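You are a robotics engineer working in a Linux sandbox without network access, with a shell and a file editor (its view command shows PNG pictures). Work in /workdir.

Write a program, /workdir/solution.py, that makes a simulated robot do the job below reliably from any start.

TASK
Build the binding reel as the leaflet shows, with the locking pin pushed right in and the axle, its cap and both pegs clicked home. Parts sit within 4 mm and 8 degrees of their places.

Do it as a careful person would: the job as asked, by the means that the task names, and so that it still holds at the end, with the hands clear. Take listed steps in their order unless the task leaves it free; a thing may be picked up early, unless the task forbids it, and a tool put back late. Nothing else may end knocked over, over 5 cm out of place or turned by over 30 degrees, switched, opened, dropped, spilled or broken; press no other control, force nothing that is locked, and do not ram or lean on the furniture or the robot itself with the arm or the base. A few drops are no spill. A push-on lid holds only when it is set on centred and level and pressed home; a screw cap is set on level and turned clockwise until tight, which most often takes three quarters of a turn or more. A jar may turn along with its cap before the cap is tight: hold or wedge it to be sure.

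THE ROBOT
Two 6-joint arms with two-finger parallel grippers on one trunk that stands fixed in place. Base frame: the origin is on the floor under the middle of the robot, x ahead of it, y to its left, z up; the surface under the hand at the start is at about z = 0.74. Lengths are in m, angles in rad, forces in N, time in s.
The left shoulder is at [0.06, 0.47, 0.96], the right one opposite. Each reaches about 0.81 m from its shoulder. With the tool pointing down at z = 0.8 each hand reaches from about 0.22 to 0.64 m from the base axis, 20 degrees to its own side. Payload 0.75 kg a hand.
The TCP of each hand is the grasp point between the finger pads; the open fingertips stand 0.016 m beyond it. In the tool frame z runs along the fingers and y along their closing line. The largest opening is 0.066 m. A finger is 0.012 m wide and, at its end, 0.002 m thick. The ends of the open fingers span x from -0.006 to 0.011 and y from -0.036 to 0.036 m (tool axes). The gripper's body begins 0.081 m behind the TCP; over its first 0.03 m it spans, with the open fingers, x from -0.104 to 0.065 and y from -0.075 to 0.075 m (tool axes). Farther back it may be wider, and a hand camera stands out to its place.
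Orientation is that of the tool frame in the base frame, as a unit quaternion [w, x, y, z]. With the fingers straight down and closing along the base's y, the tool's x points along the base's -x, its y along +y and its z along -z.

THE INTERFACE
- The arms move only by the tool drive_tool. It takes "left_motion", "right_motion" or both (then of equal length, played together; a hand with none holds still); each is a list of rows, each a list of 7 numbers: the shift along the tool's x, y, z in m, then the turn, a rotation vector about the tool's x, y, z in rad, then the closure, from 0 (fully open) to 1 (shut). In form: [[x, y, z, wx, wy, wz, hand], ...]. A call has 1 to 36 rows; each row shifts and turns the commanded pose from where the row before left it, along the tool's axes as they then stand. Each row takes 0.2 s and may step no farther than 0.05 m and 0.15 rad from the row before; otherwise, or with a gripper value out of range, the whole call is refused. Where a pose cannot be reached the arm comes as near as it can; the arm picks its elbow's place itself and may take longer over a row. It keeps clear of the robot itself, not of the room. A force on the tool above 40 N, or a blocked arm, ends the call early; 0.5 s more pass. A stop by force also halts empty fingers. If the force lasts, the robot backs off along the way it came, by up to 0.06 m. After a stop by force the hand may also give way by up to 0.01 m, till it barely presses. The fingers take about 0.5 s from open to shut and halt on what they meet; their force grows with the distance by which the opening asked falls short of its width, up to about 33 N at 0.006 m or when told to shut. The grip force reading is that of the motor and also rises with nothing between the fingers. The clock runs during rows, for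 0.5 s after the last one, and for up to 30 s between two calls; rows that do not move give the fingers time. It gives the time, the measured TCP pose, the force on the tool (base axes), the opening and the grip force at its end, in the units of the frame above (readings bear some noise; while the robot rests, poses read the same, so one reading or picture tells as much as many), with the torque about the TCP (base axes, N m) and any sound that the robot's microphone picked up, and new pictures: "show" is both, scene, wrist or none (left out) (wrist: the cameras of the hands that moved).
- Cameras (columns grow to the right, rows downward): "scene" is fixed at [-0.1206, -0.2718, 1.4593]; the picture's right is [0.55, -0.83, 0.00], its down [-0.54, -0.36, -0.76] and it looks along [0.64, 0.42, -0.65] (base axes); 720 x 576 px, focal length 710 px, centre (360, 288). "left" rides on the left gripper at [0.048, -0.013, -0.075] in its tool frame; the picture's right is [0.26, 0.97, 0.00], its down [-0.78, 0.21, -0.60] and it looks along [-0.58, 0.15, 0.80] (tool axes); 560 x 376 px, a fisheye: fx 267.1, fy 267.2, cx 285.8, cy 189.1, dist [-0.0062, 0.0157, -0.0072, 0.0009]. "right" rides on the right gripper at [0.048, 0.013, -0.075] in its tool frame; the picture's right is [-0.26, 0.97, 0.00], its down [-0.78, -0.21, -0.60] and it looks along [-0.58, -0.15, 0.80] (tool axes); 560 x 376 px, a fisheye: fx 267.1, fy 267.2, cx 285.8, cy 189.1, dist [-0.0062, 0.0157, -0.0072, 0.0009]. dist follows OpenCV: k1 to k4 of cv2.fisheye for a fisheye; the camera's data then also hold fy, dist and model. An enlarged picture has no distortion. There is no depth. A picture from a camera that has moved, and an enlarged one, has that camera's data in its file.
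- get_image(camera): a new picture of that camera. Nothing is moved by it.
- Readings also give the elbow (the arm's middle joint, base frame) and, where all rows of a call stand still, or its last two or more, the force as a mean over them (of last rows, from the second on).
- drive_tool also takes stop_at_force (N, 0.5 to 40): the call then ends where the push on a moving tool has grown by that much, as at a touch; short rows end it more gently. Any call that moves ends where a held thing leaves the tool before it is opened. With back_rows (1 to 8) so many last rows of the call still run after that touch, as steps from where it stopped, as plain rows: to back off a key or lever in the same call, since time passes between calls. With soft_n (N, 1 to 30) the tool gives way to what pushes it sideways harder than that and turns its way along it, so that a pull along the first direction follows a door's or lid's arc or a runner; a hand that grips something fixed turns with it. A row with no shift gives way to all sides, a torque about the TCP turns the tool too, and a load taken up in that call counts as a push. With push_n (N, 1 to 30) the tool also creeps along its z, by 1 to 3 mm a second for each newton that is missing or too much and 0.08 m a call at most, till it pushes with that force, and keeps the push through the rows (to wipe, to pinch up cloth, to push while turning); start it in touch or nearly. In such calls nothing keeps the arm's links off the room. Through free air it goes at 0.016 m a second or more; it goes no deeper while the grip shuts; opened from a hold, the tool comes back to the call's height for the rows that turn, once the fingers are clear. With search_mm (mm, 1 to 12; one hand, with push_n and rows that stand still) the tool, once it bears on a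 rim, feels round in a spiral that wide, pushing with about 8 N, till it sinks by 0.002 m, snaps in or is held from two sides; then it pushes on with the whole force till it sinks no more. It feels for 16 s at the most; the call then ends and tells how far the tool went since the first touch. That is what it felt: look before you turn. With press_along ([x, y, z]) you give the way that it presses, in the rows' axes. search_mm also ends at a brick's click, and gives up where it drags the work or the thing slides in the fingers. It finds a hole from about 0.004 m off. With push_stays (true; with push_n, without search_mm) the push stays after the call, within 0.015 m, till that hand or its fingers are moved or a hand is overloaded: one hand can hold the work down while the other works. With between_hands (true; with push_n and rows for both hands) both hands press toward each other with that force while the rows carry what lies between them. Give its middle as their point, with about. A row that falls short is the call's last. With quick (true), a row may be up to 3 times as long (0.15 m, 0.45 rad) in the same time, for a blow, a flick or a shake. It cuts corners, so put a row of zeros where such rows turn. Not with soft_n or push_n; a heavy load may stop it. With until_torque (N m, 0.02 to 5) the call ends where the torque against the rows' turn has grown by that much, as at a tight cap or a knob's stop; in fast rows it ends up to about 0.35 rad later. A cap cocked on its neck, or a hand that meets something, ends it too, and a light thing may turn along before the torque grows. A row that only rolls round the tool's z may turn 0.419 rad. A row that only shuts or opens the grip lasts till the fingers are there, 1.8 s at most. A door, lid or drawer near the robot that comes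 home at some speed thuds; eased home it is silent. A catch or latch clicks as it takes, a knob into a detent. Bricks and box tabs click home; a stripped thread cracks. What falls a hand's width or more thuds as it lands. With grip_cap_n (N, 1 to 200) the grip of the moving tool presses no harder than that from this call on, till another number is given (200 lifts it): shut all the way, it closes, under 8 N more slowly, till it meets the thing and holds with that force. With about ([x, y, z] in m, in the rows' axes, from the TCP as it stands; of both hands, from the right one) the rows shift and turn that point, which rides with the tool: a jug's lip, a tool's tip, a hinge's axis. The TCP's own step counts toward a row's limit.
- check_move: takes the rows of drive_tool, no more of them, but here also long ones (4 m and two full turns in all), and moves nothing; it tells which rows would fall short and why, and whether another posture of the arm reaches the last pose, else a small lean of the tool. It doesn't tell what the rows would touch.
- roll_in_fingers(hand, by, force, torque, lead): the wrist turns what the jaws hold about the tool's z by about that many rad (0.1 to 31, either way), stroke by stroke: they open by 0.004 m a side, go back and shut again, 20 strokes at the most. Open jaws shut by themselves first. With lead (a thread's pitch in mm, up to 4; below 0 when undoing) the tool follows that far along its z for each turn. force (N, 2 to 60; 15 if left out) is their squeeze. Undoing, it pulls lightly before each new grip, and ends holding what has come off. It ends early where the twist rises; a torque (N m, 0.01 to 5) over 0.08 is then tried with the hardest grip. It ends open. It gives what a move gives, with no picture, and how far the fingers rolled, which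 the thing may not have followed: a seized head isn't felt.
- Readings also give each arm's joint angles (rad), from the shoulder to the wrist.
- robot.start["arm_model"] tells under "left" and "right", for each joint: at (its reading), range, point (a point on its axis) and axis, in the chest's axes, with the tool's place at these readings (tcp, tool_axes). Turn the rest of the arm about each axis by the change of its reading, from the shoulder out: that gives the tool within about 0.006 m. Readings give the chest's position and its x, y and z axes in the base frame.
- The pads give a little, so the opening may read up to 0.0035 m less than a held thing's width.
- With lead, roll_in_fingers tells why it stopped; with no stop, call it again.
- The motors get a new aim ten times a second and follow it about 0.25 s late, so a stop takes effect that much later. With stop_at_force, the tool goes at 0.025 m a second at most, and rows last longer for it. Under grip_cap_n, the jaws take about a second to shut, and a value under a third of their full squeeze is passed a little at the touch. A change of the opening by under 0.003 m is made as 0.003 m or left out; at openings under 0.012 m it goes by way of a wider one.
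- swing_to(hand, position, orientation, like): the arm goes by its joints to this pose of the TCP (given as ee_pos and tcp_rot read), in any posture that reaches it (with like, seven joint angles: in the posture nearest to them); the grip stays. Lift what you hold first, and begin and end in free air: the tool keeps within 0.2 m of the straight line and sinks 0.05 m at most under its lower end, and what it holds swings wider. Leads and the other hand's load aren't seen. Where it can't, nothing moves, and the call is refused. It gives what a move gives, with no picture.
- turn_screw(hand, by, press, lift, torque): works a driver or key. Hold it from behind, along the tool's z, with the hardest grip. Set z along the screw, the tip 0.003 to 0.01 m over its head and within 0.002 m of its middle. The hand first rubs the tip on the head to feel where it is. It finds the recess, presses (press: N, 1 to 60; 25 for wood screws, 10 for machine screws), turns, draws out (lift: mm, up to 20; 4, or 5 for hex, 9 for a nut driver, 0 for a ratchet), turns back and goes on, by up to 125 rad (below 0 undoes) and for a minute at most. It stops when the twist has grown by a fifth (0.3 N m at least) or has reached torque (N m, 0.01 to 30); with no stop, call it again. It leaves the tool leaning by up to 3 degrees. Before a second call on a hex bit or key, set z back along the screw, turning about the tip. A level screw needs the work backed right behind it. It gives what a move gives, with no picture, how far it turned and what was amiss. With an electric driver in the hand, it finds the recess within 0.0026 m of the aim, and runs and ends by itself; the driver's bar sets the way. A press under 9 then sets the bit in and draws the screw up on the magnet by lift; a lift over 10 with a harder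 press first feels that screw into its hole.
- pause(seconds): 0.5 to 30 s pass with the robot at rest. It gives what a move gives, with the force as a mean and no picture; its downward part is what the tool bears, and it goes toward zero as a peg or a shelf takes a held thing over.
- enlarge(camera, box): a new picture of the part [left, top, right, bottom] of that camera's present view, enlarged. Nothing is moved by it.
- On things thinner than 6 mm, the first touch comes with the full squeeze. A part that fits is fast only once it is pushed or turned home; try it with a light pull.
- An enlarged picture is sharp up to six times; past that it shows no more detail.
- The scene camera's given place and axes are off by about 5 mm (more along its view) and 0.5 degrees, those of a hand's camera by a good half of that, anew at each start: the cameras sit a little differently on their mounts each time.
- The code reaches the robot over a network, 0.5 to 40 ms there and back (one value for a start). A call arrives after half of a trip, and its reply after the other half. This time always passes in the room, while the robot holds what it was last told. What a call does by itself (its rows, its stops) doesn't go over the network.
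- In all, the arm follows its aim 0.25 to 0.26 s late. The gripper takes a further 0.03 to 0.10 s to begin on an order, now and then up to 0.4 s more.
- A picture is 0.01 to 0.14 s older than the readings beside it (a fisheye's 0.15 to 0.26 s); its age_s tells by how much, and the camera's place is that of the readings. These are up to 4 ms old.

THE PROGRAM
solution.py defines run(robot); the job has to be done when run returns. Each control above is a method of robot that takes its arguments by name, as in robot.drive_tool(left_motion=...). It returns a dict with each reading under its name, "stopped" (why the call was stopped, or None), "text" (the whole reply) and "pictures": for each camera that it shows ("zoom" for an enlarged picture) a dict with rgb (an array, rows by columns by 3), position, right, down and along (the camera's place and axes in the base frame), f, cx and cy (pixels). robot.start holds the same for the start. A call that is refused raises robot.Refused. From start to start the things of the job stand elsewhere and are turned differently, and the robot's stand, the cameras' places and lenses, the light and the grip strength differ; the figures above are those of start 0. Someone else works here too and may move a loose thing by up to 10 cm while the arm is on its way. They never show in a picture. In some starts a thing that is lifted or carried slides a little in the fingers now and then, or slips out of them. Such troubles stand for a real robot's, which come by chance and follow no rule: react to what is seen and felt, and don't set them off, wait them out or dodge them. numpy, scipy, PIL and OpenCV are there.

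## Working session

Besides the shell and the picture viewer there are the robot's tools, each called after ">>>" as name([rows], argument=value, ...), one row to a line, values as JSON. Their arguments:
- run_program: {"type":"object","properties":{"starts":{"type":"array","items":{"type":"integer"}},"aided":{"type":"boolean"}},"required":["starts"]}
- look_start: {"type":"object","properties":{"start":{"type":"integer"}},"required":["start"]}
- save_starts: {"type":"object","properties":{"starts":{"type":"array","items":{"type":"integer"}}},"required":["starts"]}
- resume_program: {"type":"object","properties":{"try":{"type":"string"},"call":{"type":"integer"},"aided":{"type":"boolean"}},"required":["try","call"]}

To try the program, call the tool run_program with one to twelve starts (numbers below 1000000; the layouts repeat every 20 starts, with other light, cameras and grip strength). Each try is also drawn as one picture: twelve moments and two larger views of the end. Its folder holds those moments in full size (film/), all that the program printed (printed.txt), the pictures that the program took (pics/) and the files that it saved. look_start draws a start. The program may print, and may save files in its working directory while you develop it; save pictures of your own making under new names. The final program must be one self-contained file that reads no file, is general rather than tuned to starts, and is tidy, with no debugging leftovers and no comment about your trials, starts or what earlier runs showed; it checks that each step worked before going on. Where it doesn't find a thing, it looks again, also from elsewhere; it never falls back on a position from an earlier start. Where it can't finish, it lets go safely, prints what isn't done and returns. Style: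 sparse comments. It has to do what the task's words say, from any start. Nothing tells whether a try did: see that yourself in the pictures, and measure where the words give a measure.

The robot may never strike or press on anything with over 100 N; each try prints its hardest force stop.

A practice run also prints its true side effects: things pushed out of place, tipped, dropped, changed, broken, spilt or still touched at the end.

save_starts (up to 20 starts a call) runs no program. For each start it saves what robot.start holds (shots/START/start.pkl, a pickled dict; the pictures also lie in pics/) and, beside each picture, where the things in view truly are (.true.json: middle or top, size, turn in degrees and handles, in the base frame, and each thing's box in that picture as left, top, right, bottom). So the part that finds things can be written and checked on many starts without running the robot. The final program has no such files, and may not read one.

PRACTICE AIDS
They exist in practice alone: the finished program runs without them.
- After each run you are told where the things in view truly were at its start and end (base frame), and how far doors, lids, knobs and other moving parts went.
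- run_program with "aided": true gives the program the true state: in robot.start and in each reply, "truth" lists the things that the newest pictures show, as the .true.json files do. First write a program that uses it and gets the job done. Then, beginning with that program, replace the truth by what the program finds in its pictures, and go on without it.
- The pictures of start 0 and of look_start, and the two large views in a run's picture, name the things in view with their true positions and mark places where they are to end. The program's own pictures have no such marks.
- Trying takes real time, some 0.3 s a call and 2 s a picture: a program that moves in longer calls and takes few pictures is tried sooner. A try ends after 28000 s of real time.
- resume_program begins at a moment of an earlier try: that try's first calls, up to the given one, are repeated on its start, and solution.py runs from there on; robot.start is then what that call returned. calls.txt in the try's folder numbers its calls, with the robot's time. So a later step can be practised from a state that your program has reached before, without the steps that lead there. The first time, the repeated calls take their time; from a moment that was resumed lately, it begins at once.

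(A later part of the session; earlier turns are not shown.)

```bash
cd /workdir && cat src/parts.py src/world.py
```

```text
TABLE, TRAY, DECK = 0.74, 0.748, 0.022
SOCKET = np.array([-0.08, 0.022, DECK])
PEG_HOLES = np.array([[-0.05, -0.062, DECK], [0.002, -0.062, DECK]])
PIN_HEIGHT, AXLE_HEIGHT = 0.015, 0.1
TIP = np.array([0.0037, 0.0, 0.0164])


def span(middle, half):
    return middle - half, middle + half


def base_shape():
    x, y, _ = SOCKET
    s = Shape().box(span(0, 0.13), span(0, 0.085), (0.002, DECK), WALNUT, foot=0.4)
    s.box(span(x, 0.0237), span(y, 0.0317), (DECK, 0.0517), WALNUT, foot=0.3, sides=0.6)
    s.frame(span(x, 0.0124), span(y, 0.0205), 0.0517, hole=True)
    for k in (1, -1):
        s.bore((x, y + k * 0.0317, DECK + PIN_HEIGHT), Y, 0.005, 0.4)
    for hole in PEG_HOLES:
        s.bore(hole, Z, 0.0042)
    return s


def post_shape():
    s = Shape().box(span(0, 0.0119), span(0, 0.0199), (0, 0.12), WOOD)
    return s.bore((0.0122, 0, AXLE_HEIGHT), X, 0.013).bore((0.0122, 0, AXLE_HEIGHT), X, 0.0054, 0.6)


def wheel(radius, half, colour, bevel, mouth):
    s = Shape().rod(span(0, half), radius, colour, (bevel, bevel))
    return s.bore(Z * half, Z, mouth).bore(-Z * half, Z, mouth)


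def peg_shape():
    s = Shape().rod((0.014, 0.042), 0.007, WOOD).rod((0, 0.014), 0.004, WOOD, (0.0015, 0), (1, 0))
    return s.rod((0.042, 0.056), 0.004, WOOD, (0, 0.0015), (0, 1))


def bar_shape():
    s = Shape().box(span(0, 0.0379), span(0, 0.0108), (0, 0.0119), WALNUT, foot=0.5)
    return s.bore((0.026, 0, 0.0119), Z, 0.0046).bore((-0.026, 0, 0.0119), Z, 0.0046)


def tray_shape(colour, cradles):
    s = Shape(0.0008).block(span(0, 0.145), span(0, 0.12), (0, 0.008), colour)
    for k in (1, -1):
        s.block(span(k * 0.1475, 0.0025), span(0, 0.125), (0, 0.009), WOOD)
        s.block(span(0, 0.15), span(k * 0.1225, 0.0025), (0, 0.009), WOOD)
    for x, y, dx, dy, top in np.array(cradles) / 1000:
        s.block(span(x, dx), span(y, dy), (0.008, top), WOOD)
    s.frame(span(0, 0.15), span(0, 0.125), 0.009, 0.5).frame(span(0, 0.15), span(0, 0.125), 0, 0.3)
    return s.frame(span(0, 0.145), span(0, 0.12), 0.009)


def crank_shape():
    return wheel(0.055, 0.004, YELLOW, 0.0015, 0.007).block(span(0.036, 0.008), span(0, 0.008), (0.004, 0.03), WOOD)


SHAPES = {
    # The cradles' blocks: middle, half size and top, in mm.
    "red tray": tray_shape(PINK, [
        (85, 70, 29, 21, 28), (100, -20, 10, 10, 24), (100, -80, 10, 10, 24), (-96, 75, 7, 12, 13),
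        (-33, 68.5, 4, 2.5, 17), (-33, 81.5, 4, 2.5, 17), (-54.5, -4, 4, 4, 26), (-35.5, -4, 4, 4, 26),
        (-54.5, -70, 4, 4, 26), (-35.5, -70, 4, 4, 26)]),
    "green tray": tray_shape(GREEN, [
        (-70, 52, 16, 7, 13), (-70, 52, 6, 14, 13.5), (-70, -29, 16, 8, 13.5), (-70, -30, 6, 16, 13.5),
        (75, 81, 20, 10, 30), (75, 81, 30, 4, 14), (75, 14, 15, 22, 23), (75, 14, 26, 15, 14),
        (75, -54, 20, 10, 30), (75, -54, 30, 4, 14)]),
    "base": base_shape(),
    "post": post_shape(),
    "pin": Shape().rod((0, 0.068), 0.004, BRASS, (0.0015, 0), (1, 0)).rod((0.068, 0.086), 0.009, RED, (0, 0.002)),
    "axle": Shape().rod((0, 0.104), 0.005, ANY, (0.0015, 0.0015)).rod((0.016, 0.0205), 0.008, ANY),
    "spacer": wheel(0.013, 0.008, BLACK, 0.0008, 0.007),
    "plain disc": wheel(0.055, 0.004, TEAL, 0.0015, 0.007),
    "roll": wheel(0.0377, 0.016, RED, 0, 0.013),
    "crank disc": crank_shape(),
    "cap": Shape().rod((0, 0.018), 0.0137, RED, (0.001, 0.001)).rod((0.018, 0.02), 0.0075, RED, ends=(0, 0.5))
                  .bore((0, 0, 0), Z, 0.0067),
    "first peg": peg_shape(),
    "second peg": peg_shape(),
    "bar": bar_shape(),
}
KNUCKLE = ((-21, -30), (20, -30), (25, -35), (27.5, -42), (26.5, -49), (21, -56), (18, -81), (-21, -81), (-27, -44))


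@lru_cache(256)
def hand_shape(gap_mm):
    s = Shape()
    for k in (1, -1):
        def spot(x, y, z):
            return TIP[0] + x / 1000, k * (gap_mm / 2 + y + 0.1 * (16.4 - z)) / 1000, z / 1000
        s.hull([spot(x, y, 16.4) for x in (-4.8, 4.8) for y in (0.2, 1.2)]
               + [spot(x, y, -30) for x, y in ((-21, 0.2), (19.7, 0.2), (-15, 17.6), (14, 17.6))], BLACK)
        s.hull([spot(x * narrow, y, z) for x, z in KNUCKLE for y, narrow in ((0.2, 1), (19, 0.72))], BLACK)
        s.path([spot(-21.6, 0, -30), spot(-5, 0, 16.4), spot(5, 0, 16.4), spot(20, 0, -30)])
        s.path([spot(4.4, 0, -30), spot(-1.35, 0, -1.25), spot(-11.6, 0, -30)], hole=True)
    s.block(span(0, 0.033), span(0, 0.076), (-0.11, -0.081), BLACK)
    s.block((0.033, 0.065), span(0, 0.036), (-0.105, -0.07), BLACK)
    s.block((-0.113, -0.033), span(0, 0.026), (-0.147, -0.085), BLACK)
    return s.block(span(0, 0.033), span(0, 0.033), (-0.225, -0.11), BLACK)


def arm_shape(hand, q):
    root, _, elbow, wrist = chain(hand, q)[1][:4]
    return Shape().beam(root, elbow, 0.045).beam(elbow, wrist, 0.035)


def lying(x, y, z, heading):
    """A round part with its z level at that heading and its x pointing down."""
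    return flat(x, y, z, np.radians(heading)) @ pose(R=rot(Y * np.pi / 2))


def on_axle(height):
    return lying(SOCKET[0] + 0.012 + height, SOCKET[1], DECK + AXLE_HEIGHT, 0)


# Each part goes in along its -z: where it waits, its place on the base, and how far from that it first engages.
Part = namedtuple("Part", "tray cradle host place stroke")
PARTS = {
    "post": Part("red tray", flat(0.085, 0.07, 0.008, -np.pi / 2), "base", pose(SOCKET), 0.03),
    "pin": Part("red tray", lying(-0.019, 0.075, 0.017, 180), "base",
                lying(SOCKET[0], SOCKET[1] + 0.036, DECK + PIN_HEIGHT, -90), 0.068),
    "axle": Part("red tray", lying(-0.045, 0.024, 0.025, -90), "post", on_axle(-0.016), 0.016),
    "spacer": Part("green tray", lying(-0.07, 0.052, 0.021, -90), "axle", on_axle(0.0125), 0.0835),
    "plain disc": Part("green tray", lying(0.075, 0.081, 0.063, -90), "axle", on_axle(0.0245), 0.0675),
    "roll": Part("green tray", lying(0.075, 0.014, 0.046, -90), "axle", on_axle(0.0445), 0.0595),
    "crank disc": Part("green tray", lying(0.075, -0.054, 0.063, -90), "axle", on_axle(0.0645), 0.0275),
    "cap": Part("green tray", lying(-0.07, -0.02, 0.022, -90), "axle", on_axle(0.074), 0.014),
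    "first peg": Part("red tray", pose((0.1, -0.02, 0.008)), "base", pose(PEG_HOLES[0] - 0.014 * Z), 0.014),
    "second peg": Part("red tray", pose((0.1, -0.08, 0.008)), "base", pose(PEG_HOLES[1] - 0.014 * Z), 0.014),
    "bar": Part("red tray", None, "base", pose(PEG_HOLES.mean(0) + 0.028 * Z), 0.014),
}


class World:
    """Kalman filter over a tree of frames (hands, cameras, things) and the offsets of the arms' joints."""

    WOBBLE = doubt(0.8, 0.25)

    def __init__(self, start):
        self.q = {hand: read_joints(start, hand) for hand in SIDE}
        self.gap = {hand: start[hand + "_finger_gap"] for hand in SIDE}
        self.offsets = {hand: np.zeros(6) for hand in SIDE}
        self.local, self.parent, self.slot = {}, {}, {}
        self.P = np.zeros((0, 0))
        for hand in SIDE:
            self.reset(hand + " joints", np.diag([0.018, 0.015, 0.015, 0.035, 0.04, 0.06]) ** 2)
            self.put(hand, None, np.eye(4), self.WOBBLE)

    def reset(self, name, cov):
        if name not in self.slot:
            self.slot[name] = slice(len(self.P), len(self.P) + 6)
            self.P = np.pad(self.P, (0, 6))
        i = self.slot[name]
        self.P[i] = self.P[:, i] = 0
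        self.P[i, i] = cov

    def put(self, name, parent, T, cov):
        self.local[name], self.parent[name] = T, parent
        self.reset(name, cov)

    def loosen(self, name, cov):
        self.P[self.slot[name], self.slot[name]] += cov

    def read(self, reply):
        """Take in new readings. What the joint offsets don't explain of a hand's place changes as it moves."""
        for hand in SIDE:
            q, i = read_joints(reply, hand), self.slot[hand]
            keep = np.exp(-max(np.linalg.norm(q - self.q[hand]) - 0.003, 0) / 0.8)
            self.P[i] *= keep
            self.P[:, i] *= keep
            self.loosen(hand, (1 - keep ** 2) * self.WOBBLE)
            self.local[hand] = stepped(np.eye(4), keep * step_of(np.eye(4), self.local[hand]))
            self.q[hand], self.gap[hand] = q, reply[hand + "_finger_gap"]

    def tool(self, hand, q):
        return fk(hand, q + self.offsets[hand]) @ self.local[hand]

    def joints_for(self, hand, T, margin=0.0):
        q = ik(hand, T @ inv(self.local[hand]), margin)
        return None if q is None else q - self.offsets[hand]

    def pose(self, name):
        if name in SIDE:
            return self.tool(name, self.q[name])
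        return np.eye(4) if name is None else self.pose(self.parent[name]) @ self.local[name]

    def bodies(self):
        found = {name: (shape, self.pose(name)) for name, shape in SHAPES.items() if name in self.local}
        for hand in SIDE:
            found[hand] = hand_shape(round(self.gap[hand] * 1000)), self.pose(hand)
            found[hand + " arm"] = arm_shape(hand, self.q[hand] + self.offsets[hand]), np.eye(4)
        return found

    def slope(self, name):
        """How the frame shifts and turns, in its own axes, with each of the filter's states."""
        if name is None:
            return np.zeros((6, len(self.P)))
        J = adjoint(inv(self.local[name])) @ self.slope(self.parent[name])
        J[:, self.slot[name]] = np.eye(6)
        if name in SIDE:
            back = np.kron(np.eye(2), self.pose(name)[:3, :3].T)
            J[:, self.slot[name + " joints"]] = back @ jacobian(name, self.q[name] + self.offsets[name])
        return J

    def relation(self, a, b):
        M = inv(self.pose(a)) @ self.pose(b)
        return M, self.slope(b) - adjoint(inv(M)) @ self.slope(a)

    def between(self, a, b):
        """The pose of b in the frame of a, and its covariance in the axes of b."""
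        M, J = self.relation(a, b)
        return M, J @ self.P @ J.T

    def attach(self, name, parent):
        (M, J), i = self.relation(parent, name), self.slot[name]
        self.P[i] = J @ self.P
        self.P[:, i] = self.P @ J.T
        self.local[name], self.parent[name] = M, parent

    def observe(self, a, b, seen):
        local, offsets, x = dict(self.local), dict(self.offsets), np.zeros(len(self.P))
        soften = np.linalg.inv(np.eye(6) + seen.info @ doubt(0.08, 0.06))
        info, pull = soften @ seen.info, soften @ seen.pull
        for _ in range(3):
            M, J = self.relation(a, b)
            gain = self.P @ J.T @ np.linalg.inv(np.eye(6) + info @ J @ self.P @ J.T)
            x = gain @ (pull + info @ (J @ x - step_of(seen.pose, M)))
            self.local = {name: stepped(T, x[self.slot[name]]) for name, T in local.items()}
            self.offsets = {hand: offsets[hand] + x[self.slot[hand + " joints"]] for hand in SIDE}
        self.P -= gain @ info @ J @ self.P
        self.P = (self.P + self.P.T) / 2
```

```bash
cd /workdir && cat src/kin.py src/shapes.py src/colours.py
```

```text
import copy
from collections import namedtuple
from functools import cached_property, lru_cache

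import numpy as np
import cv2
from scipy.spatial import ConvexHull
from scipy.spatial.transform import Rotation

X, Y, Z = np.eye(3)


def rot(v):
    return cv2.Rodrigues(np.asarray(v, float).reshape(3))[0]


def rotvec(R):
    return Rotation.from_matrix(R).as_rotvec()


def unit(v):
    v = np.asarray(v, float)
    return v / (np.linalg.norm(v, axis=-1, keepdims=True) + 1e-12)


def pose(p=(0, 0, 0), R=None):
    T = np.eye(4)
    T[:3, 3] = p
    if R is not None:
        T[:3, :3] = R
    return T


def flat(x, y, z, yaw):
    return pose((x, y, z), rot(Z * yaw))


def along(d):
    return pose(Z * d)


def spun(a):
    return pose(R=rot(Z * a))


def inv(T):
    return pose(-T[:3, :3].T @ T[:3, 3], T[:3, :3].T)


def at(T, p):
    return np.asarray(p, float) @ T[:3, :3].T + T[:3, 3]


def yaw_of(T):
    return np.arctan2(T[1, 0], T[0, 0])


def wrap(a):
    return (a + np.pi) % (2 * np.pi) - np.pi


def apart(A, B):
    """Shift and turn that lead from pose B to pose A, in the common axes."""
    return np.r_[A[:3, 3] - B[:3, 3], rotvec(A[:3, :3] @ B[:3, :3].T)]


def nudged(T, d):
    return pose(T[:3, 3] + d[:3], rot(d[3:]) @ T[:3, :3])


def raised(T, height):
    return along(height) @ T


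def aim(p, z, y):
    """Pose at p with the given z axis and its y axis as near to y as can be."""
    z = unit(z)
    x = unit(np.cross(y, z))
    return pose(p, np.c_[x, np.cross(z, x), z])


UPPER, BEND, FORE, WRIST = 0.30585, 0.19595, 0.3, 0.1997
SIDE, OTHER = {"left": 1, "right": -1}, {"left": "right", "right": "left"}
LOW = np.array([-2.0, -1.7, 0.1, -2.8, 0.15, -2.85])
HIGH = np.array([2.0, 1.2, 2.9, 2.8, 2.1, 2.85])


def shoulder(hand):
    return np.array([0.06, 0.47 * SIDE[hand], 0.96])


def chain(hand, q):
    """Tool pose, joint points and joint axes at these six joint angles."""
    s, o = SIDE[hand], shoulder(hand)
    R1 = rot(-s * q[0] * Z)
    elbow = o + R1 @ rot(Y * (q[1] + BEND)) @ Z * UPPER
    R3 = R1 @ rot(Y * (q[1] + q[2]))
    wrist = elbow + R3[:, 2] * FORE
    R4 = R3 @ rot(-s * q[3] * Z)
    R5 = R4 @ rot(Y * q[4])
    R6 = R5 @ rot(-s * q[5] * Z)
    axes = np.array([-s * Z, R1[:, 1], R1[:, 1], -s * R3[:, 2], R4[:, 1], -s * R5[:, 2]])
    return pose(wrist + R5[:, 2] * WRIST, R6), np.array([o, o, elbow, wrist, wrist, wrist]), axes


def fk(hand, q):
    return chain(hand, q)[0]


def jacobian(hand, q):
    T, points, axes = chain(hand, q)
    return np.c_[np.cross(axes, T[:3, 3] - points), axes].T


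def ik(hand, T, margin=0.0):
    """Joint angles for a tool pose, with the elbow up and the wrist not flipped; None if out of reach."""
    s = SIDE[hand]
    w = T[:3, 3] - T[:3, 2] * WRIST - shoulder(hand)
    r, d = np.hypot(w[0], w[1]), np.linalg.norm(w)
    if not 0.1 < d < UPPER + FORE - 0.002 - margin:
        return None
    q1 = -s * np.arctan2(w[1], w[0])
    upper = np.arctan2(r, w[2]) - np.arccos((UPPER ** 2 + d * d - FORE ** 2) / (2 * UPPER * d))
    fore = np.arctan2(r - UPPER * np.sin(upper), w[2] - UPPER * np.cos(upper)) % (2 * np.pi)
    M = (rot(-s * q1 * Z) @ rot(Y * fore)).T @ T[:3, :3]
    q = np.array([q1, upper - BEND, fore - upper + BEND, -s * np.arctan2(M[1, 2], M[0, 2]),
                  np.arccos(np.clip(M[2, 2], -1, 1)), -s * np.arctan2(M[2, 1], -M[2, 0])])
    return q if (q > LOW + 10 * margin).all() and (q < HIGH - 10 * margin).all() else None


def read_pose(reply, hand):
    return pose(reply[hand + "_ee_pos"], Rotation.from_quat(np.roll(reply[hand + "_tcp_rot"], -1)).as_matrix())


def read_joints(reply, hand):
    """The six joint angles, refined by the tool's pose, which is given with more digits."""
    q = np.delete(reply[hand + "_joint angles"], 2)
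    weight = np.repeat([5.5, 0.75], 3)
    A = np.vstack([jacobian(hand, q) * weight[:, None], np.eye(6)])
    return q + np.linalg.lstsq(A, np.r_[apart(read_pose(reply, hand), fk(hand, q)) * weight, np.zeros(6)], None)[0]


Solid = namedtuple("Solid", "planes colour points middle radius")


class Shape:
    """Convex solids that hide things, and the lines, rings and tubes that show as edges."""

    def __init__(self, tolerance=0.0001):
        self.solids, self.lines, self.rings, self.tubes, self.tolerance = [], [], [], [], tolerance

    def hull(self, points, colour):
        points = np.asarray(points, float)
        planes = np.unique(ConvexHull(points).equations.round(6), axis=0)
        middle = points.mean(0)
        self.solids.append(Solid(planes, colour, points, middle, np.linalg.norm(points - middle, axis=1).max()))
        return self

    def path(self, points, weight=1.0, hole=False):
        points = np.asarray(points, float)
        self.lines += [(a, b, weight, hole) for a, b in zip(points[:-1], points[1:])]
        return self

    def frame(self, x, y, z, weight=1.0, hole=False):
        return self.path([(x[i], y[j], z) for i, j in ((0, 0), (1, 0), (1, 1), (0, 1), (0, 0))], weight, hole)

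    def block(self, x, y, z, colour):
        return self.hull([(a, b, c) for a in x for b in y for c in z], colour)

    def beam(self, a, b, half):
        corners = aim((0, 0, 0), b - a, (0.6, 0.8, 0.01))[:3, :2] @ [[1, 1, -1, -1], [1, -1, 1, -1]] * half
        return self.hull(np.vstack([a + corners.T, b + corners.T]), BLACK)

    def box(self, x, y, z, colour, foot=1.0, top=1.0, sides=1.0):
        self.block(x, y, z, colour).frame(x, y, z[1], top).frame(x, y, z[0], foot)
        for a in x:
            for b in y:
                self.path([(a, b, z[0]), (a, b, z[1])], sides)
        return self

    def ring(self, centre, axis, radius, weight=1.0, hole=False):
        u = unit(np.cross(axis, X if abs(axis[0]) < 0.9 else Y))
        self.rings.append((np.asarray(centre, float), u * radius, np.cross(axis, u) * radius, weight, hole))
        return self

    def bore(self, centre, axis, radius, weight=1.0):
        return self.ring(centre, axis, radius, weight, True)

    def rod(self, z, radius, colour, bevel=(0, 0), ends=(1.0, 1.0), centre=(0, 0)):
        """A cylinder along z with bevelled ends; `ends` weighs the edges at either end."""
        c = np.r_[centre, 0.0]
        profile = [(z[0], radius - bevel[0]), (z[0] + bevel[0], radius), (z[1] - bevel[1], radius),
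                   (z[1], radius - bevel[1])]
        a = np.linspace(0, 2 * np.pi, 32 if radius > 0.02 else 16, endpoint=False)
        self.hull([c + (r * np.cos(t), r * np.sin(t), h) for h, r in set(profile) for t in a], colour)
        for (h, r), weight in dict(zip(profile, np.repeat(ends, 2))).items():
            self.ring(c + Z * h, Z, r, weight)
        self.tubes.append((c, profile[1][0], profile[2][0], radius))
        return self

    @cached_property
    def corners(self):
        return np.vstack([s.points for s in self.solids])

    @cached_property
    def middle(self):
        return (self.corners.min(0) + self.corners.max(0)) / 2

    @cached_property
    def radius(self):
        return np.linalg.norm(self.corners - self.middle, axis=1).max()

    def edges(self, eye, step):
        """Points on the edges as seen from `eye`: place, direction, weight, hole flag, edge number."""
        lines = list(self.lines)
        for c, z0, z1, radius in self.tubes:
            e = (eye - c)[:2]
            d = np.hypot(*e)
            if d > 1.2 * radius:
                for k in (1, -1):
                    a = np.arctan2(e[1], e[0]) + k * np.arccos(radius / d)
                    p = c + radius * np.array([np.cos(a), np.sin(a), 0])
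                    lines.append((p + Z * z0, p + Z * z1, 1.0, False))
        out = []
        for a, b, weight, hole in lines:
            n = int(np.clip(np.linalg.norm(b - a) / step, 2, 150))
            t = (np.arange(n)[:, None] + 0.75) / (n + 0.5)
            out.append(np.c_[a + t * (b - a), np.tile(np.r_[unit(b - a), weight, hole, len(out)], (n, 1))])
        for c, u, v, weight, hole in self.rings:
            n = int(np.clip(2 * np.pi * np.linalg.norm(u) / step, 12, 240))
            t = np.arange(n)[:, None] * 2 * np.pi / n
            out.append(np.c_[c + np.cos(t) * u + np.sin(t) * v, unit(np.cos(t) * v - np.sin(t) * u),
                             np.tile([weight, hole, len(out)], (n, 1))])
        out = np.vstack(out)
        out = out[out[:, 6] > 0]
        return out[:, :3], out[:, 3:6], out[:, 6], out[:, 7] > 0, out[:, 8].astype(int)

    def first_hit(self, eye, rays):
        """Distance along each ray to the shape (inf if missed) and the colour that it meets."""
        best, colour = np.full(len(rays), np.inf), np.zeros(len(rays), int)
        to = np.array([s.middle for s in self.solids]) - eye
        near = (to ** 2).sum(1) - np.maximum(rays @ to.T, 0) ** 2 < [s.radius ** 2 for s in self.solids]
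        for k in np.flatnonzero(near.any(0)):
            planes, i = self.solids[k].planes, np.flatnonzero(near[:, k])
            slope = rays[i] @ planes[:, :3].T
            t = -(planes[:, :3] @ eye + planes[:, 3]) / np.where(np.abs(slope) < 1e-9, 1e-9, slope)
            enter = np.where(slope < -1e-9, t, -np.inf).max(1)
            leave = np.where(slope > -1e-9, t, np.inf).min(1)
            hit = (enter < leave) & (enter > 0) & (enter < best[i])
            best[i[hit]], colour[i[hit]] = enter[hit], self.solids[k].colour
        return best, colour

    def clearance(self, points, far=0.05):
        """A lower bound on each point's distance from the shape, below 0 inside and `far` at the most."""
        out = np.full(len(points), far)
        for s in self.solids:
            i = np.flatnonzero(((points - s.middle) ** 2).sum(1) < (s.radius + far) ** 2)
            if len(i):
                out[i] = np.minimum(out[i], (points[i] @ s.planes[:, :3].T + s.planes[:, 3]).max(1))
        return out

    @cached_property
    def skin(self):
        """Points spread over the surface."""
        points = []
        for s in self.solids:
            for a, b, c in s.points[ConvexHull(s.points).simplices]:
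                n = int(np.linalg.norm([b - a, c - a, c - b], axis=1).max() / 0.01) + 1
                u, v = np.nonzero(np.add.outer(range(n + 1), range(n + 1)) <= n)
                points.append(a + np.outer(u / n, b - a) + np.outer(v / n, c - a))
        points = np.vstack(points)
        points = points[np.argsort(-np.linalg.norm(points - points.mean(0), axis=1))]
        return points[np.unique(np.floor(points / 0.009), axis=0, return_index=True)[1]]


# Hue range in degrees and least saturation; steel mirrors its surroundings and has no colour.
ANY, WOOD, WALNUT, TEAL, YELLOW, RED, BRASS, GREEN, PINK, BLACK = range(10)
COLOURS = {WOOD: (24, 42, 0.25), WALNUT: (5, 36, 0.1), TEAL: (150, 195, 0.2), YELLOW: (38, 58, 0.45),
           RED: (-14, 13, 0.5), BRASS: (20, 62, 0.35), GREEN: (80, 145, 0.13), PINK: (-20, 12, 0.22)}


def looks_like(rgb, colour):
    """From 0 to 1, how well each pixel has that colour."""
    hsv = cv2.cvtColor(np.clip(rgb, 0, None).astype(np.float32) / 255, cv2.COLOR_RGB2HSV)
    hue, sat, value = (hsv[..., 0] + 60) % 360 - 60, hsv[..., 1], hsv[..., 2]
    if colour == BLACK:
        return np.clip((0.5 - value) / 0.1, 0, 1) * np.clip((0.09 - sat * value) / 0.04, 0, 1)
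    low, high, least = COLOURS[colour]
    return np.clip(np.minimum(hue - low, high - hue) / 5 + 1, 0, 1) * np.clip((sat - least) / 0.08 + 1, 0, 1)
```

```bash
cd /workdir && cat src/vision.py src/arm.py src/eyes.py
```

```text
class Picture:
    def __init__(self, data, white=(1, 1, 1)):
        self.rgb = np.asarray(data["rgb"], np.float32)[..., :3] / np.asarray(white, np.float32)
        self.tone = np.log(self.rgb + 25)
        self.size = np.array(self.rgb.shape[1::-1])
        self.f = np.array([data["f"], data.get("fy", data["f"])])
        self.centre = np.array([data["cx"], data["cy"]]) - 0.5
        self.dist = np.asarray(data["dist"]) if data.get("model") == "fisheye" else None
        u, _, v = np.linalg.svd(np.c_[data["right"], data["down"], data["along"]])
        self.pose = pose(data["position"], u @ v)

    def reduced(self, k):
        small = copy.copy(self)
        small.size = self.size // k
        w, h = small.size * k
        small.rgb = cv2.resize(self.rgb[:h, :w], tuple(small.size), interpolation=cv2.INTER_AREA)
        small.tone, small.f, small.centre = np.log(small.rgb + 25), self.f / k, (self.centre + 0.5) / k - 0.5
        return small

    def project(self, p):
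        if self.dist is None:
            return p[..., :2] / np.maximum(p[..., 2:], 1e-4) * self.f + self.centre
        r = np.linalg.norm(p[..., :2], axis=-1, keepdims=True) + 1e-9
        a = np.minimum(np.arctan2(r, p[..., 2:]), 1.7)
        return p[..., :2] / r * a * np.polyval(np.r_[self.dist[::-1], 1], a * a) * self.f + self.centre

    def rays(self, px):
        m = (np.asarray(px, float) - self.centre) / self.f
        if self.dist is None:
            return unit(np.concatenate([m, np.ones_like(m[..., :1])], -1))
        r = np.linalg.norm(m, axis=-1, keepdims=True) + 1e-9
        a = r
        for _ in range(5):
            a = r / np.polyval(np.r_[self.dist[::-1], 1], a * a)
        return np.concatenate([m / r * np.sin(a), np.cos(a)], -1)

    def shows(self, px, margin=3):
        ok = ((px > margin) & (px < self.size - 1 - margin)).all(-1)
        if self.dist is not None:
            ok &= np.linalg.norm(px - self.centre, axis=-1) < 0.5 * self.size[0] - margin
        return ok

    def sample(self, image, px):
        px = px.astype(np.float32)
        return cv2.remap(image, px[..., 0], px[..., 1], cv2.INTER_LINEAR, borderMode=cv2.BORDER_REPLICATE)


def visible_edges(pic, shape, M, others, spacing=4.0):
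    """The edge points of a shape at pose M (camera frame) that neither it nor the others hide."""
    eye = inv(M)[:3, 3]
    p, d, weight, hole, edge = shape.edges(eye, spacing * max(np.linalg.norm(eye - shape.middle), 0.05) / pic.f[0])
    c = at(M, p)
    px = pic.project(c)
    along = (pic.project(at(M, p + 1e-4 * d)) - px) / 1e-4
    depth = np.linalg.norm(c, axis=1)
    keep = (c[:, 2] > 0.01) & pic.shows(px) & (np.linalg.norm(along, axis=1) > 0.12 * pic.f[0] / depth)
    p, weight, hole, edge, c, px, along, depth = (a[keep] for a in (p, weight, hole, edge, c, px, along, depth))
    along = unit(along)
    normal = along[:, ::-1] * (1, -1)
    n = len(p)
    rays = np.vstack([unit(c), pic.rays(px - 2.5 * normal), pic.rays(px + 2.5 * normal)])
    near, colour = shape.first_hit(eye, rays @ M[:3, :3])
    keep = near[:n] > depth - 0.0008
    for other, N in others:
        t = other.first_hit(inv(N)[:3, 3], rays @ N[:3, :3])[0].reshape(3, n)
        keep &= (t[0] > depth - 0.0008) & (t[1:] > depth - 0.004).all(0)
    colour = colour[n:].reshape(2, n).T
    colour[hole] = 0
    grad = np.stack([(normal * (pic.project(c + 1e-5 * a) - px)).sum(1) / 1e-5 for a in M[:3, :3].T], 1)
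    J = np.c_[grad, np.cross(p, grad)]
    return {k: v[keep] for k, v in dict(p=p, px=px, normal=normal, along=along, J=J, weight=weight,
                                        colour=colour, edge=edge).items()}


def edge_peaks(pic, e, reach, count=6):
    """For each edge point, offsets and strengths of the likeliest picture edges across it."""
    s = np.arange(-reach - 3, reach + 4)
    line = e["px"][:, None] + s[None, :, None] * e["normal"][:, None]
    a, b, c = (pic.sample(pic.tone, line + k * e["along"][:, None]) for k in (-1.2, 0, 1.2))
    tone = (a + b + c) / 3
    across = np.linalg.norm(tone[:, 2:] - tone[:, :-2], axis=2)
    skew = np.linalg.norm((c - a)[:, :-2] + (c - a)[:, 1:-1] + (c - a)[:, 2:], axis=2) / 3.6
    lo, g, hi = across[:, 1:-3], across[:, 2:-2], across[:, 3:-1]
    offset = s[3:-3] + 0.5 * (lo - hi) / np.minimum(lo - 2 * g + hi, -1e-6)
    strength = ((g > lo) & (g >= hi) & (g > 0.03)) * g * g / (g * g + 0.1 ** 2)
    strength = strength / (1 + (skew[:, 2:-2] / (0.45 * g + 1e-6)) ** 4) * pic.shows(line[:, 3:-3])
    rgb = np.exp(tone) - 25
    for side, part in enumerate((slice(1, -5), slice(5, -1))):
        for colour in set(e["colour"][:, side]) - {0}:
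            i = e["colour"][:, side] == colour
            strength[i] *= 0.05 + 0.95 * looks_like(rgb[i, part], colour)
    best = np.argsort(-strength, axis=1)[:, :count]
    return np.take_along_axis(offset, best, 1), np.take_along_axis(strength, best, 1)


def settle(J, offset, strength, weight, prior, mean, starts, widths):
    """From each start, the pose step that best lays the model's edges on picture edges."""
    x = starts
    outer = (J[:, :, None] * J[:, None, :]).reshape(len(J), 36)
    for width in widths:
        gap = offset - (x @ J.T)[..., None]
        like = strength * np.exp(-0.5 * np.minimum((gap / np.reshape(width, (-1, 1))) ** 2, 60))
        total = like.sum(2) + 0.12
        w = like.sum(2) / total * weight / width ** 2
        pull = (like * offset).sum(2) / total * weight / width ** 2
        H = (w @ outer).reshape(-1, 6, 6)
        x = np.linalg.solve(H + prior, (pull @ J + prior @ mean)[..., None])[..., 0]
    gain = (np.log((like.max(2) + 0.12) / 0.12) * weight).sum(1)
    return x, gain - 0.5 * np.einsum("ki,ij,kj->k", x - mean, prior, x - mean), H, like.max(2)


def step_of(M, N):
    D = inv(M) @ N
    return np.r_[D[:3, 3], rotvec(D[:3, :3])]


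def stepped(M, x):
    return M @ pose(x[:3], rot(x[3:]))


Fit = namedtuple("Fit", "pose info pull share support")


def fit(pics, shape, M0, cov, others=(), tries=40):
    """Fit a shape's pose in the camera frame to the edges in pictures taken from one place.

    Returns a Fit, or None if too little of the shape is in view.
    """
    rng = np.random.default_rng(0)
    prior, root = np.linalg.inv(cov), np.linalg.cholesky(cov)
    M, stage, most = M0, 0, 8
    while stage < 3:
        found, coarse = [], 1
        for pic in pics:
            e = visible_edges(pic, shape, M, others, 5.0 if stage == 0 else 3.0)
            if len(e["p"]) < 4:
                continue
            wide = np.percentile(np.linalg.norm(e["J"] @ root, axis=1), 80)
            k = int(min(wide / 9, np.ptp(e["px"], axis=0).max() / 50, most)) if stage == 0 else 1
            if k > 1:
                pic, wide, coarse = pic.reduced(k), wide / k, max(coarse, k)
                e = visible_edges(pic, shape, M, others, 3.0)
            reach = int(np.clip(3 * wide, 6, 60)) if stage == 0 else 10 - 3 * stage
            if len(e["p"]):
                found.append((e["J"], *edge_peaks(pic, e, reach, 6 if stage == 0 else 3), e["weight"],
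                              np.bincount(e["edge"])[e["edge"]], np.linalg.norm(e["J"][:, :3], axis=1)))
        if sum(len(f[0]) for f in found) < 12:
            return None
        J, offset, strength, weight, members, scale = map(np.concatenate, zip(*found))
        data = J, offset, strength, weight / np.sqrt(members), prior, step_of(M, M0)
        if stage == 0:
            spread = np.linalg.norm(J @ root, axis=1)
            x = np.vstack([np.zeros(6), rng.normal(size=(tries - 1, 6)) @ root.T * 1.2])
            x, score = settle(*data, x, [np.hypot(k * np.minimum(spread, 40), 1.3)
                                         for k in (0.4, 0.3, 0.2, 0.12, 0.06, 0.03, 0)])[:2]
            x = x[np.argsort(-score)[:1]]
            x = np.vstack([x, x + rng.normal(size=(tries // 2, 6)) @ root.T * min(0.5, 3 / np.median(spread))])
            widths = (1.6, 1.3, 1.0, 1.0, 0.8)
        else:
            x, widths = np.zeros((1, 6)), (1.3, 1.0, 0.8, 0.8) if stage == 1 else (0.8, 0.6, 0.6)
        x, score, H, like = settle(*data, x, widths)
        best = np.argmax(score)
        M = stepped(M, x[best])
        if stage == 0 and most > 0 and (coarse > 1 or np.abs(J @ x[best]).max() > 10):
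            root, most = np.linalg.cholesky(np.linalg.inv(prior + H[best] / 60)), coarse // 3
        else:
            stage += 1
    gap = offset - (J @ x[best])[:, None]
    gap = np.take_along_axis(gap, np.argmax(strength * np.exp(-gap ** 2), 1)[:, None], 1)[:, 0]
    match = like[best] / (like[best] + 0.12) * weight
    # The points of one edge share their errors, both of the picture and of the shape's measures.
    w = match / (0.3 + members * (0.15 ** 2 + (shape.tolerance * scale) ** 2))
    return Fit(M, (J.T * w) @ J, (J.T * w) @ gap, np.average(like[best] > 0.15, weights=weight), match.sum())


def adjoint(T):
    R, p = T[:3, :3], T[:3, 3]
    return np.block([[R, np.cross(p, R.T).T], [np.zeros((3, 3)), R]])


def doubt(shift, turn):
    """A pose's covariance from spreads in mm and degrees, one value or one for each axis."""
    return np.diag(np.r_[np.broadcast_to(shift, 3) / 1000, np.radians(np.broadcast_to(turn, 3))] ** 2)


def carried(cov, T):
    A = adjoint(T)
    return A @ cov @ A.T


OPENING = 0.066
# For each joint: N m/rad, and in rad the lag by friction, the lag at rest and the least step that it makes.
STIFFNESS = np.array([64, 200, 170, 52, 90, 6.0])
SLACK = np.array([2.5, 13, 5, 3, 4.5, 4]) / 1000
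SAG = np.array([0, -8, 0, 0, -4, 0]) / 1000
JUMP = np.array([2.5, 2.5, 2.5, 5, 5, 6]) / 1000


class Trouble(Exception):
    pass


class Arm:
    """Drives one arm by its joints and makes up for their friction and give."""

    def __init__(self, robot, world, hand):
        self.robot, self.world, self.hand = robot, world, hand
        self.aim, self.closure = self.q.copy(), 0.0

    @property
    def q(self):
        return self.world.q[self.hand]

    @property
    def pose(self):
        return self.world.pose(self.hand)

    @property
    def gap(self):
        return self.world.gap[self.hand]

    def joints(self, T):
        q = self.world.joints_for(self.hand, T)
        if q is None:
            raise Trouble(f"the {self.hand} hand can't reach that far")
        return q

    def drive(self, aims=(), rest=0, pace=1.0, **options):
        rows, last = [], self.aim
        for goal in aims:
            reach = np.abs(jacobian(self.hand, last)[:3] * (goal - last)).sum() / 0.05 + np.abs(goal - last).sum() / 0.15
            path = [fk(self.hand, q) for q in np.linspace(last, goal, int(3 * reach / pace) + 2)]
            begin = path[0]
            for T, after in zip(path[1:], path[2:] + [None]):
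                d = None if after is None else step_of(begin, after) / pace
                if d is None or np.linalg.norm(d[:3]) > 0.045 or np.linalg.norm(d[3:]) > 0.14:
                    rows.append([*map(float, step_of(begin, T)), self.closure])
                    begin = T
            last = goal
        rows += [[0.0] * 6 + [self.closure]] * rest
        self.aim = last.copy()
        for i in range(0, len(rows), 36):
            reply = self.robot.drive_tool(**{self.hand + "_motion": rows[i:i + 36]}, **options)
            self.world.read(reply)
            if reply["stopped"]:
                self.aim = self.q.copy()
                break
        return reply

    def follow(self, path, pace=1.0):
        """Move through free air along these joint angles."""
        way = np.clip((path[-1] - [self.q, *path][max(len(path) - 4, 0)]) / 0.01, -1, 1)
        lags = [SAG + SLACK * np.clip((b - a) / 0.005, -1, 1) for a, b in zip([self.q, *path], path)]
        reply = self.drive(np.add(path, lags), 1, pace)
        if reply["stopped"]:
            raise Trouble(f"the {self.hand} arm was stopped: {reply['stopped']}")
        # The robot's own aim is not told, so the lag that shows corrects what is believed of it.
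        excess = self.aim - self.q - lags[-1]
        self.aim -= np.where(np.abs(way) == 1, excess - np.clip(excess / 2, -0.003, 0.003), 0)

    def line(self, T, pace=0.5):
        start = self.pose
        d = apart(T, start)
        n = int(max(np.linalg.norm(d[:3]) / 0.02, np.linalg.norm(d[3:]) / 0.1)) + 1
        self.follow([self.joints(nudged(start, d * i / n)) for i in range(1, n + 1)], pace)

    def trim(self, T, point, within, loose=None, tries=10):
        """Bring a point of the tool to where it is at pose T, moving only joints whose least step helps."""
        weight = np.diag([1, 1, 1, 0.04, 0.04, 0.04])
        if loose is not None:
            weight[:3, :3] -= 0.7 * np.outer(loose, loose)
        boost = np.zeros(6)
        for _ in range(tries):
            error = weight @ apart(T @ pose(point), self.pose @ pose(point))
            if np.linalg.norm(error) < within:
                break
            J = jacobian(self.hand, self.q + self.world.offsets[self.hand])
            J[:3] += np.cross(J[3:].T, self.pose[:3, :3] @ point).T
            J = weight @ J
            best = np.inf, None
            for chosen in (np.arange(1, 64)[:, None] >> np.arange(6) & 1) > 0:
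                step = np.zeros(6)
                step[chosen] = np.linalg.lstsq(np.vstack([J[:, chosen], 0.01 * np.eye(6)[chosen][:, chosen]]),
                                               np.r_[error, np.zeros(chosen.sum())], None)[0]
                step = np.sign(step) * np.maximum(np.abs(step), JUMP)
                cost = ((error - J @ step) ** 2).sum() + ((J * JUMP * 0.6 * chosen) ** 2).sum()
                best = min(best, (cost, step), key=lambda pair: pair[0])
            step, before = best[1], self.q
            way = np.sign(step)
            resting = self.q + SAG + np.clip(self.aim - self.q - SAG, -0.5 * SLACK, 0.5 * SLACK)
            self.drive([np.where(way, self.q + step + SAG + way * SLACK + boost * (boost * way > 0), resting)], 1)
            boost = np.where(way * (self.q - before) < 0.4 * np.abs(step), boost * (boost * way > 0) + way * 0.002, 0)
        return np.linalg.norm(weight @ apart(T @ pose(point), self.pose @ pose(point)))

    def give(self, force, point=(0, 0, 0), torque=(0, 0, 0)):
        """How far the joints' aims must lead for the tool to exert this force and torque."""
        torque = torque + np.cross(self.pose[:3, :3] @ point, force)
        return jacobian(self.hand, self.q + self.world.offsets[self.hand]).T @ np.r_[force, torque] / STIFFNESS

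    def relax(self):
        return self.drive([self.q + SAG], 1)

    def grip(self, gap):
        self.closure = float(np.clip(1 - gap / OPENING, 0, 1))
        return self.drive(rest=3)


def white_of(rgb):
    """The camera's colour cast, from the pixels that are nearly grey."""
    rgb = np.asarray(rgb, float)[::3, ::3, :3].reshape(-1, 3)
    value = rgb.max(1)
    white = np.median(rgb[(value - rgb.min(1) < 0.2 * value) & (value > 90) & (value < 245)], 0)
    return white / white.mean()


class Eyes:
    """Takes pictures and tells the world's filter where the things in them are."""

    def __init__(self, robot, world):
        self.robot, self.world, self.lens, self.white = robot, world, {}, {}
        for camera, data in robot.start["pictures"].items():
            self.white[camera] = white_of(data["rgb"])
            pic = self.lens[camera] = Picture(data, self.white[camera])
            if camera in SIDE:
                mount = inv(read_pose(robot.start, camera)) @ pic.pose
                world.put(camera + " camera", camera, mount, doubt((3, 3, 5), 0.35))
            else:
                world.put("scene camera", None, pic.pose, doubt((4, 4, 7), 0.4))

    def shoot(self, camera, spots=()):
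        """The whole view, and an enlarged picture of each ball (centre, radius) that is in it."""
        self.world.read(self.robot.pause(seconds=0.5))
        lens, view = self.lens[camera], inv(self.world.pose(camera + " camera"))
        shots = [self.robot.get_image(camera=camera)["pictures"][camera]]
        for centre, radius in spots:
            c = at(view, centre)
            px, half = lens.project(c), max(radius / np.linalg.norm(c) * lens.f[0], 45)
            if c[2] > 0 and lens.shows(px, 10) and half < 190:
                px = np.clip(px, half, np.maximum(lens.size - half, half))
                box = np.clip(np.r_[px - half, px + half], 0, np.tile(lens.size, 2))
                shots.append(self.robot.enlarge(camera=camera, box=[int(b) for b in box])["pictures"]["zoom"])
        return [Picture(data, self.white[camera]) for data in shots]

    def match(self, camera, pics, name, looser=0):
        view = inv(self.world.pose(camera + " camera"))
        bodies = {other: (shape, view @ T) for other, (shape, T) in self.world.bodies().items()}
        M, cov = self.world.between(camera + " camera", name)
        shape = bodies.pop(name)[0]
        return fit(pics, shape, M, 2 * cov + doubt(0.5, 0.2) + looser, list(bodies.values()))

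    def measure(self, camera, pics, name):
        """Refine where a thing is; tells whether it was seen about where it is thought to be."""
        seen = self.match(camera, pics, name)
        good = bool(seen and seen.share > (0.6 if name == "base" else 0.4) and seen.support > 25)
        if good:
            self.world.observe(camera + " camera", name, seen)
        return good

    def look(self, camera, names, spots=()):
        pics = self.shoot(camera, spots)
        return {name for name in names if self.measure(camera, pics, name)}

    def calibrate(self, hand):
        """Find how the hand's camera sits from the outlines of its open fingers."""
        return self.look(hand, [hand], [(at(self.world.pose(hand), (0.004, 0, 0)), 0.055)])
```

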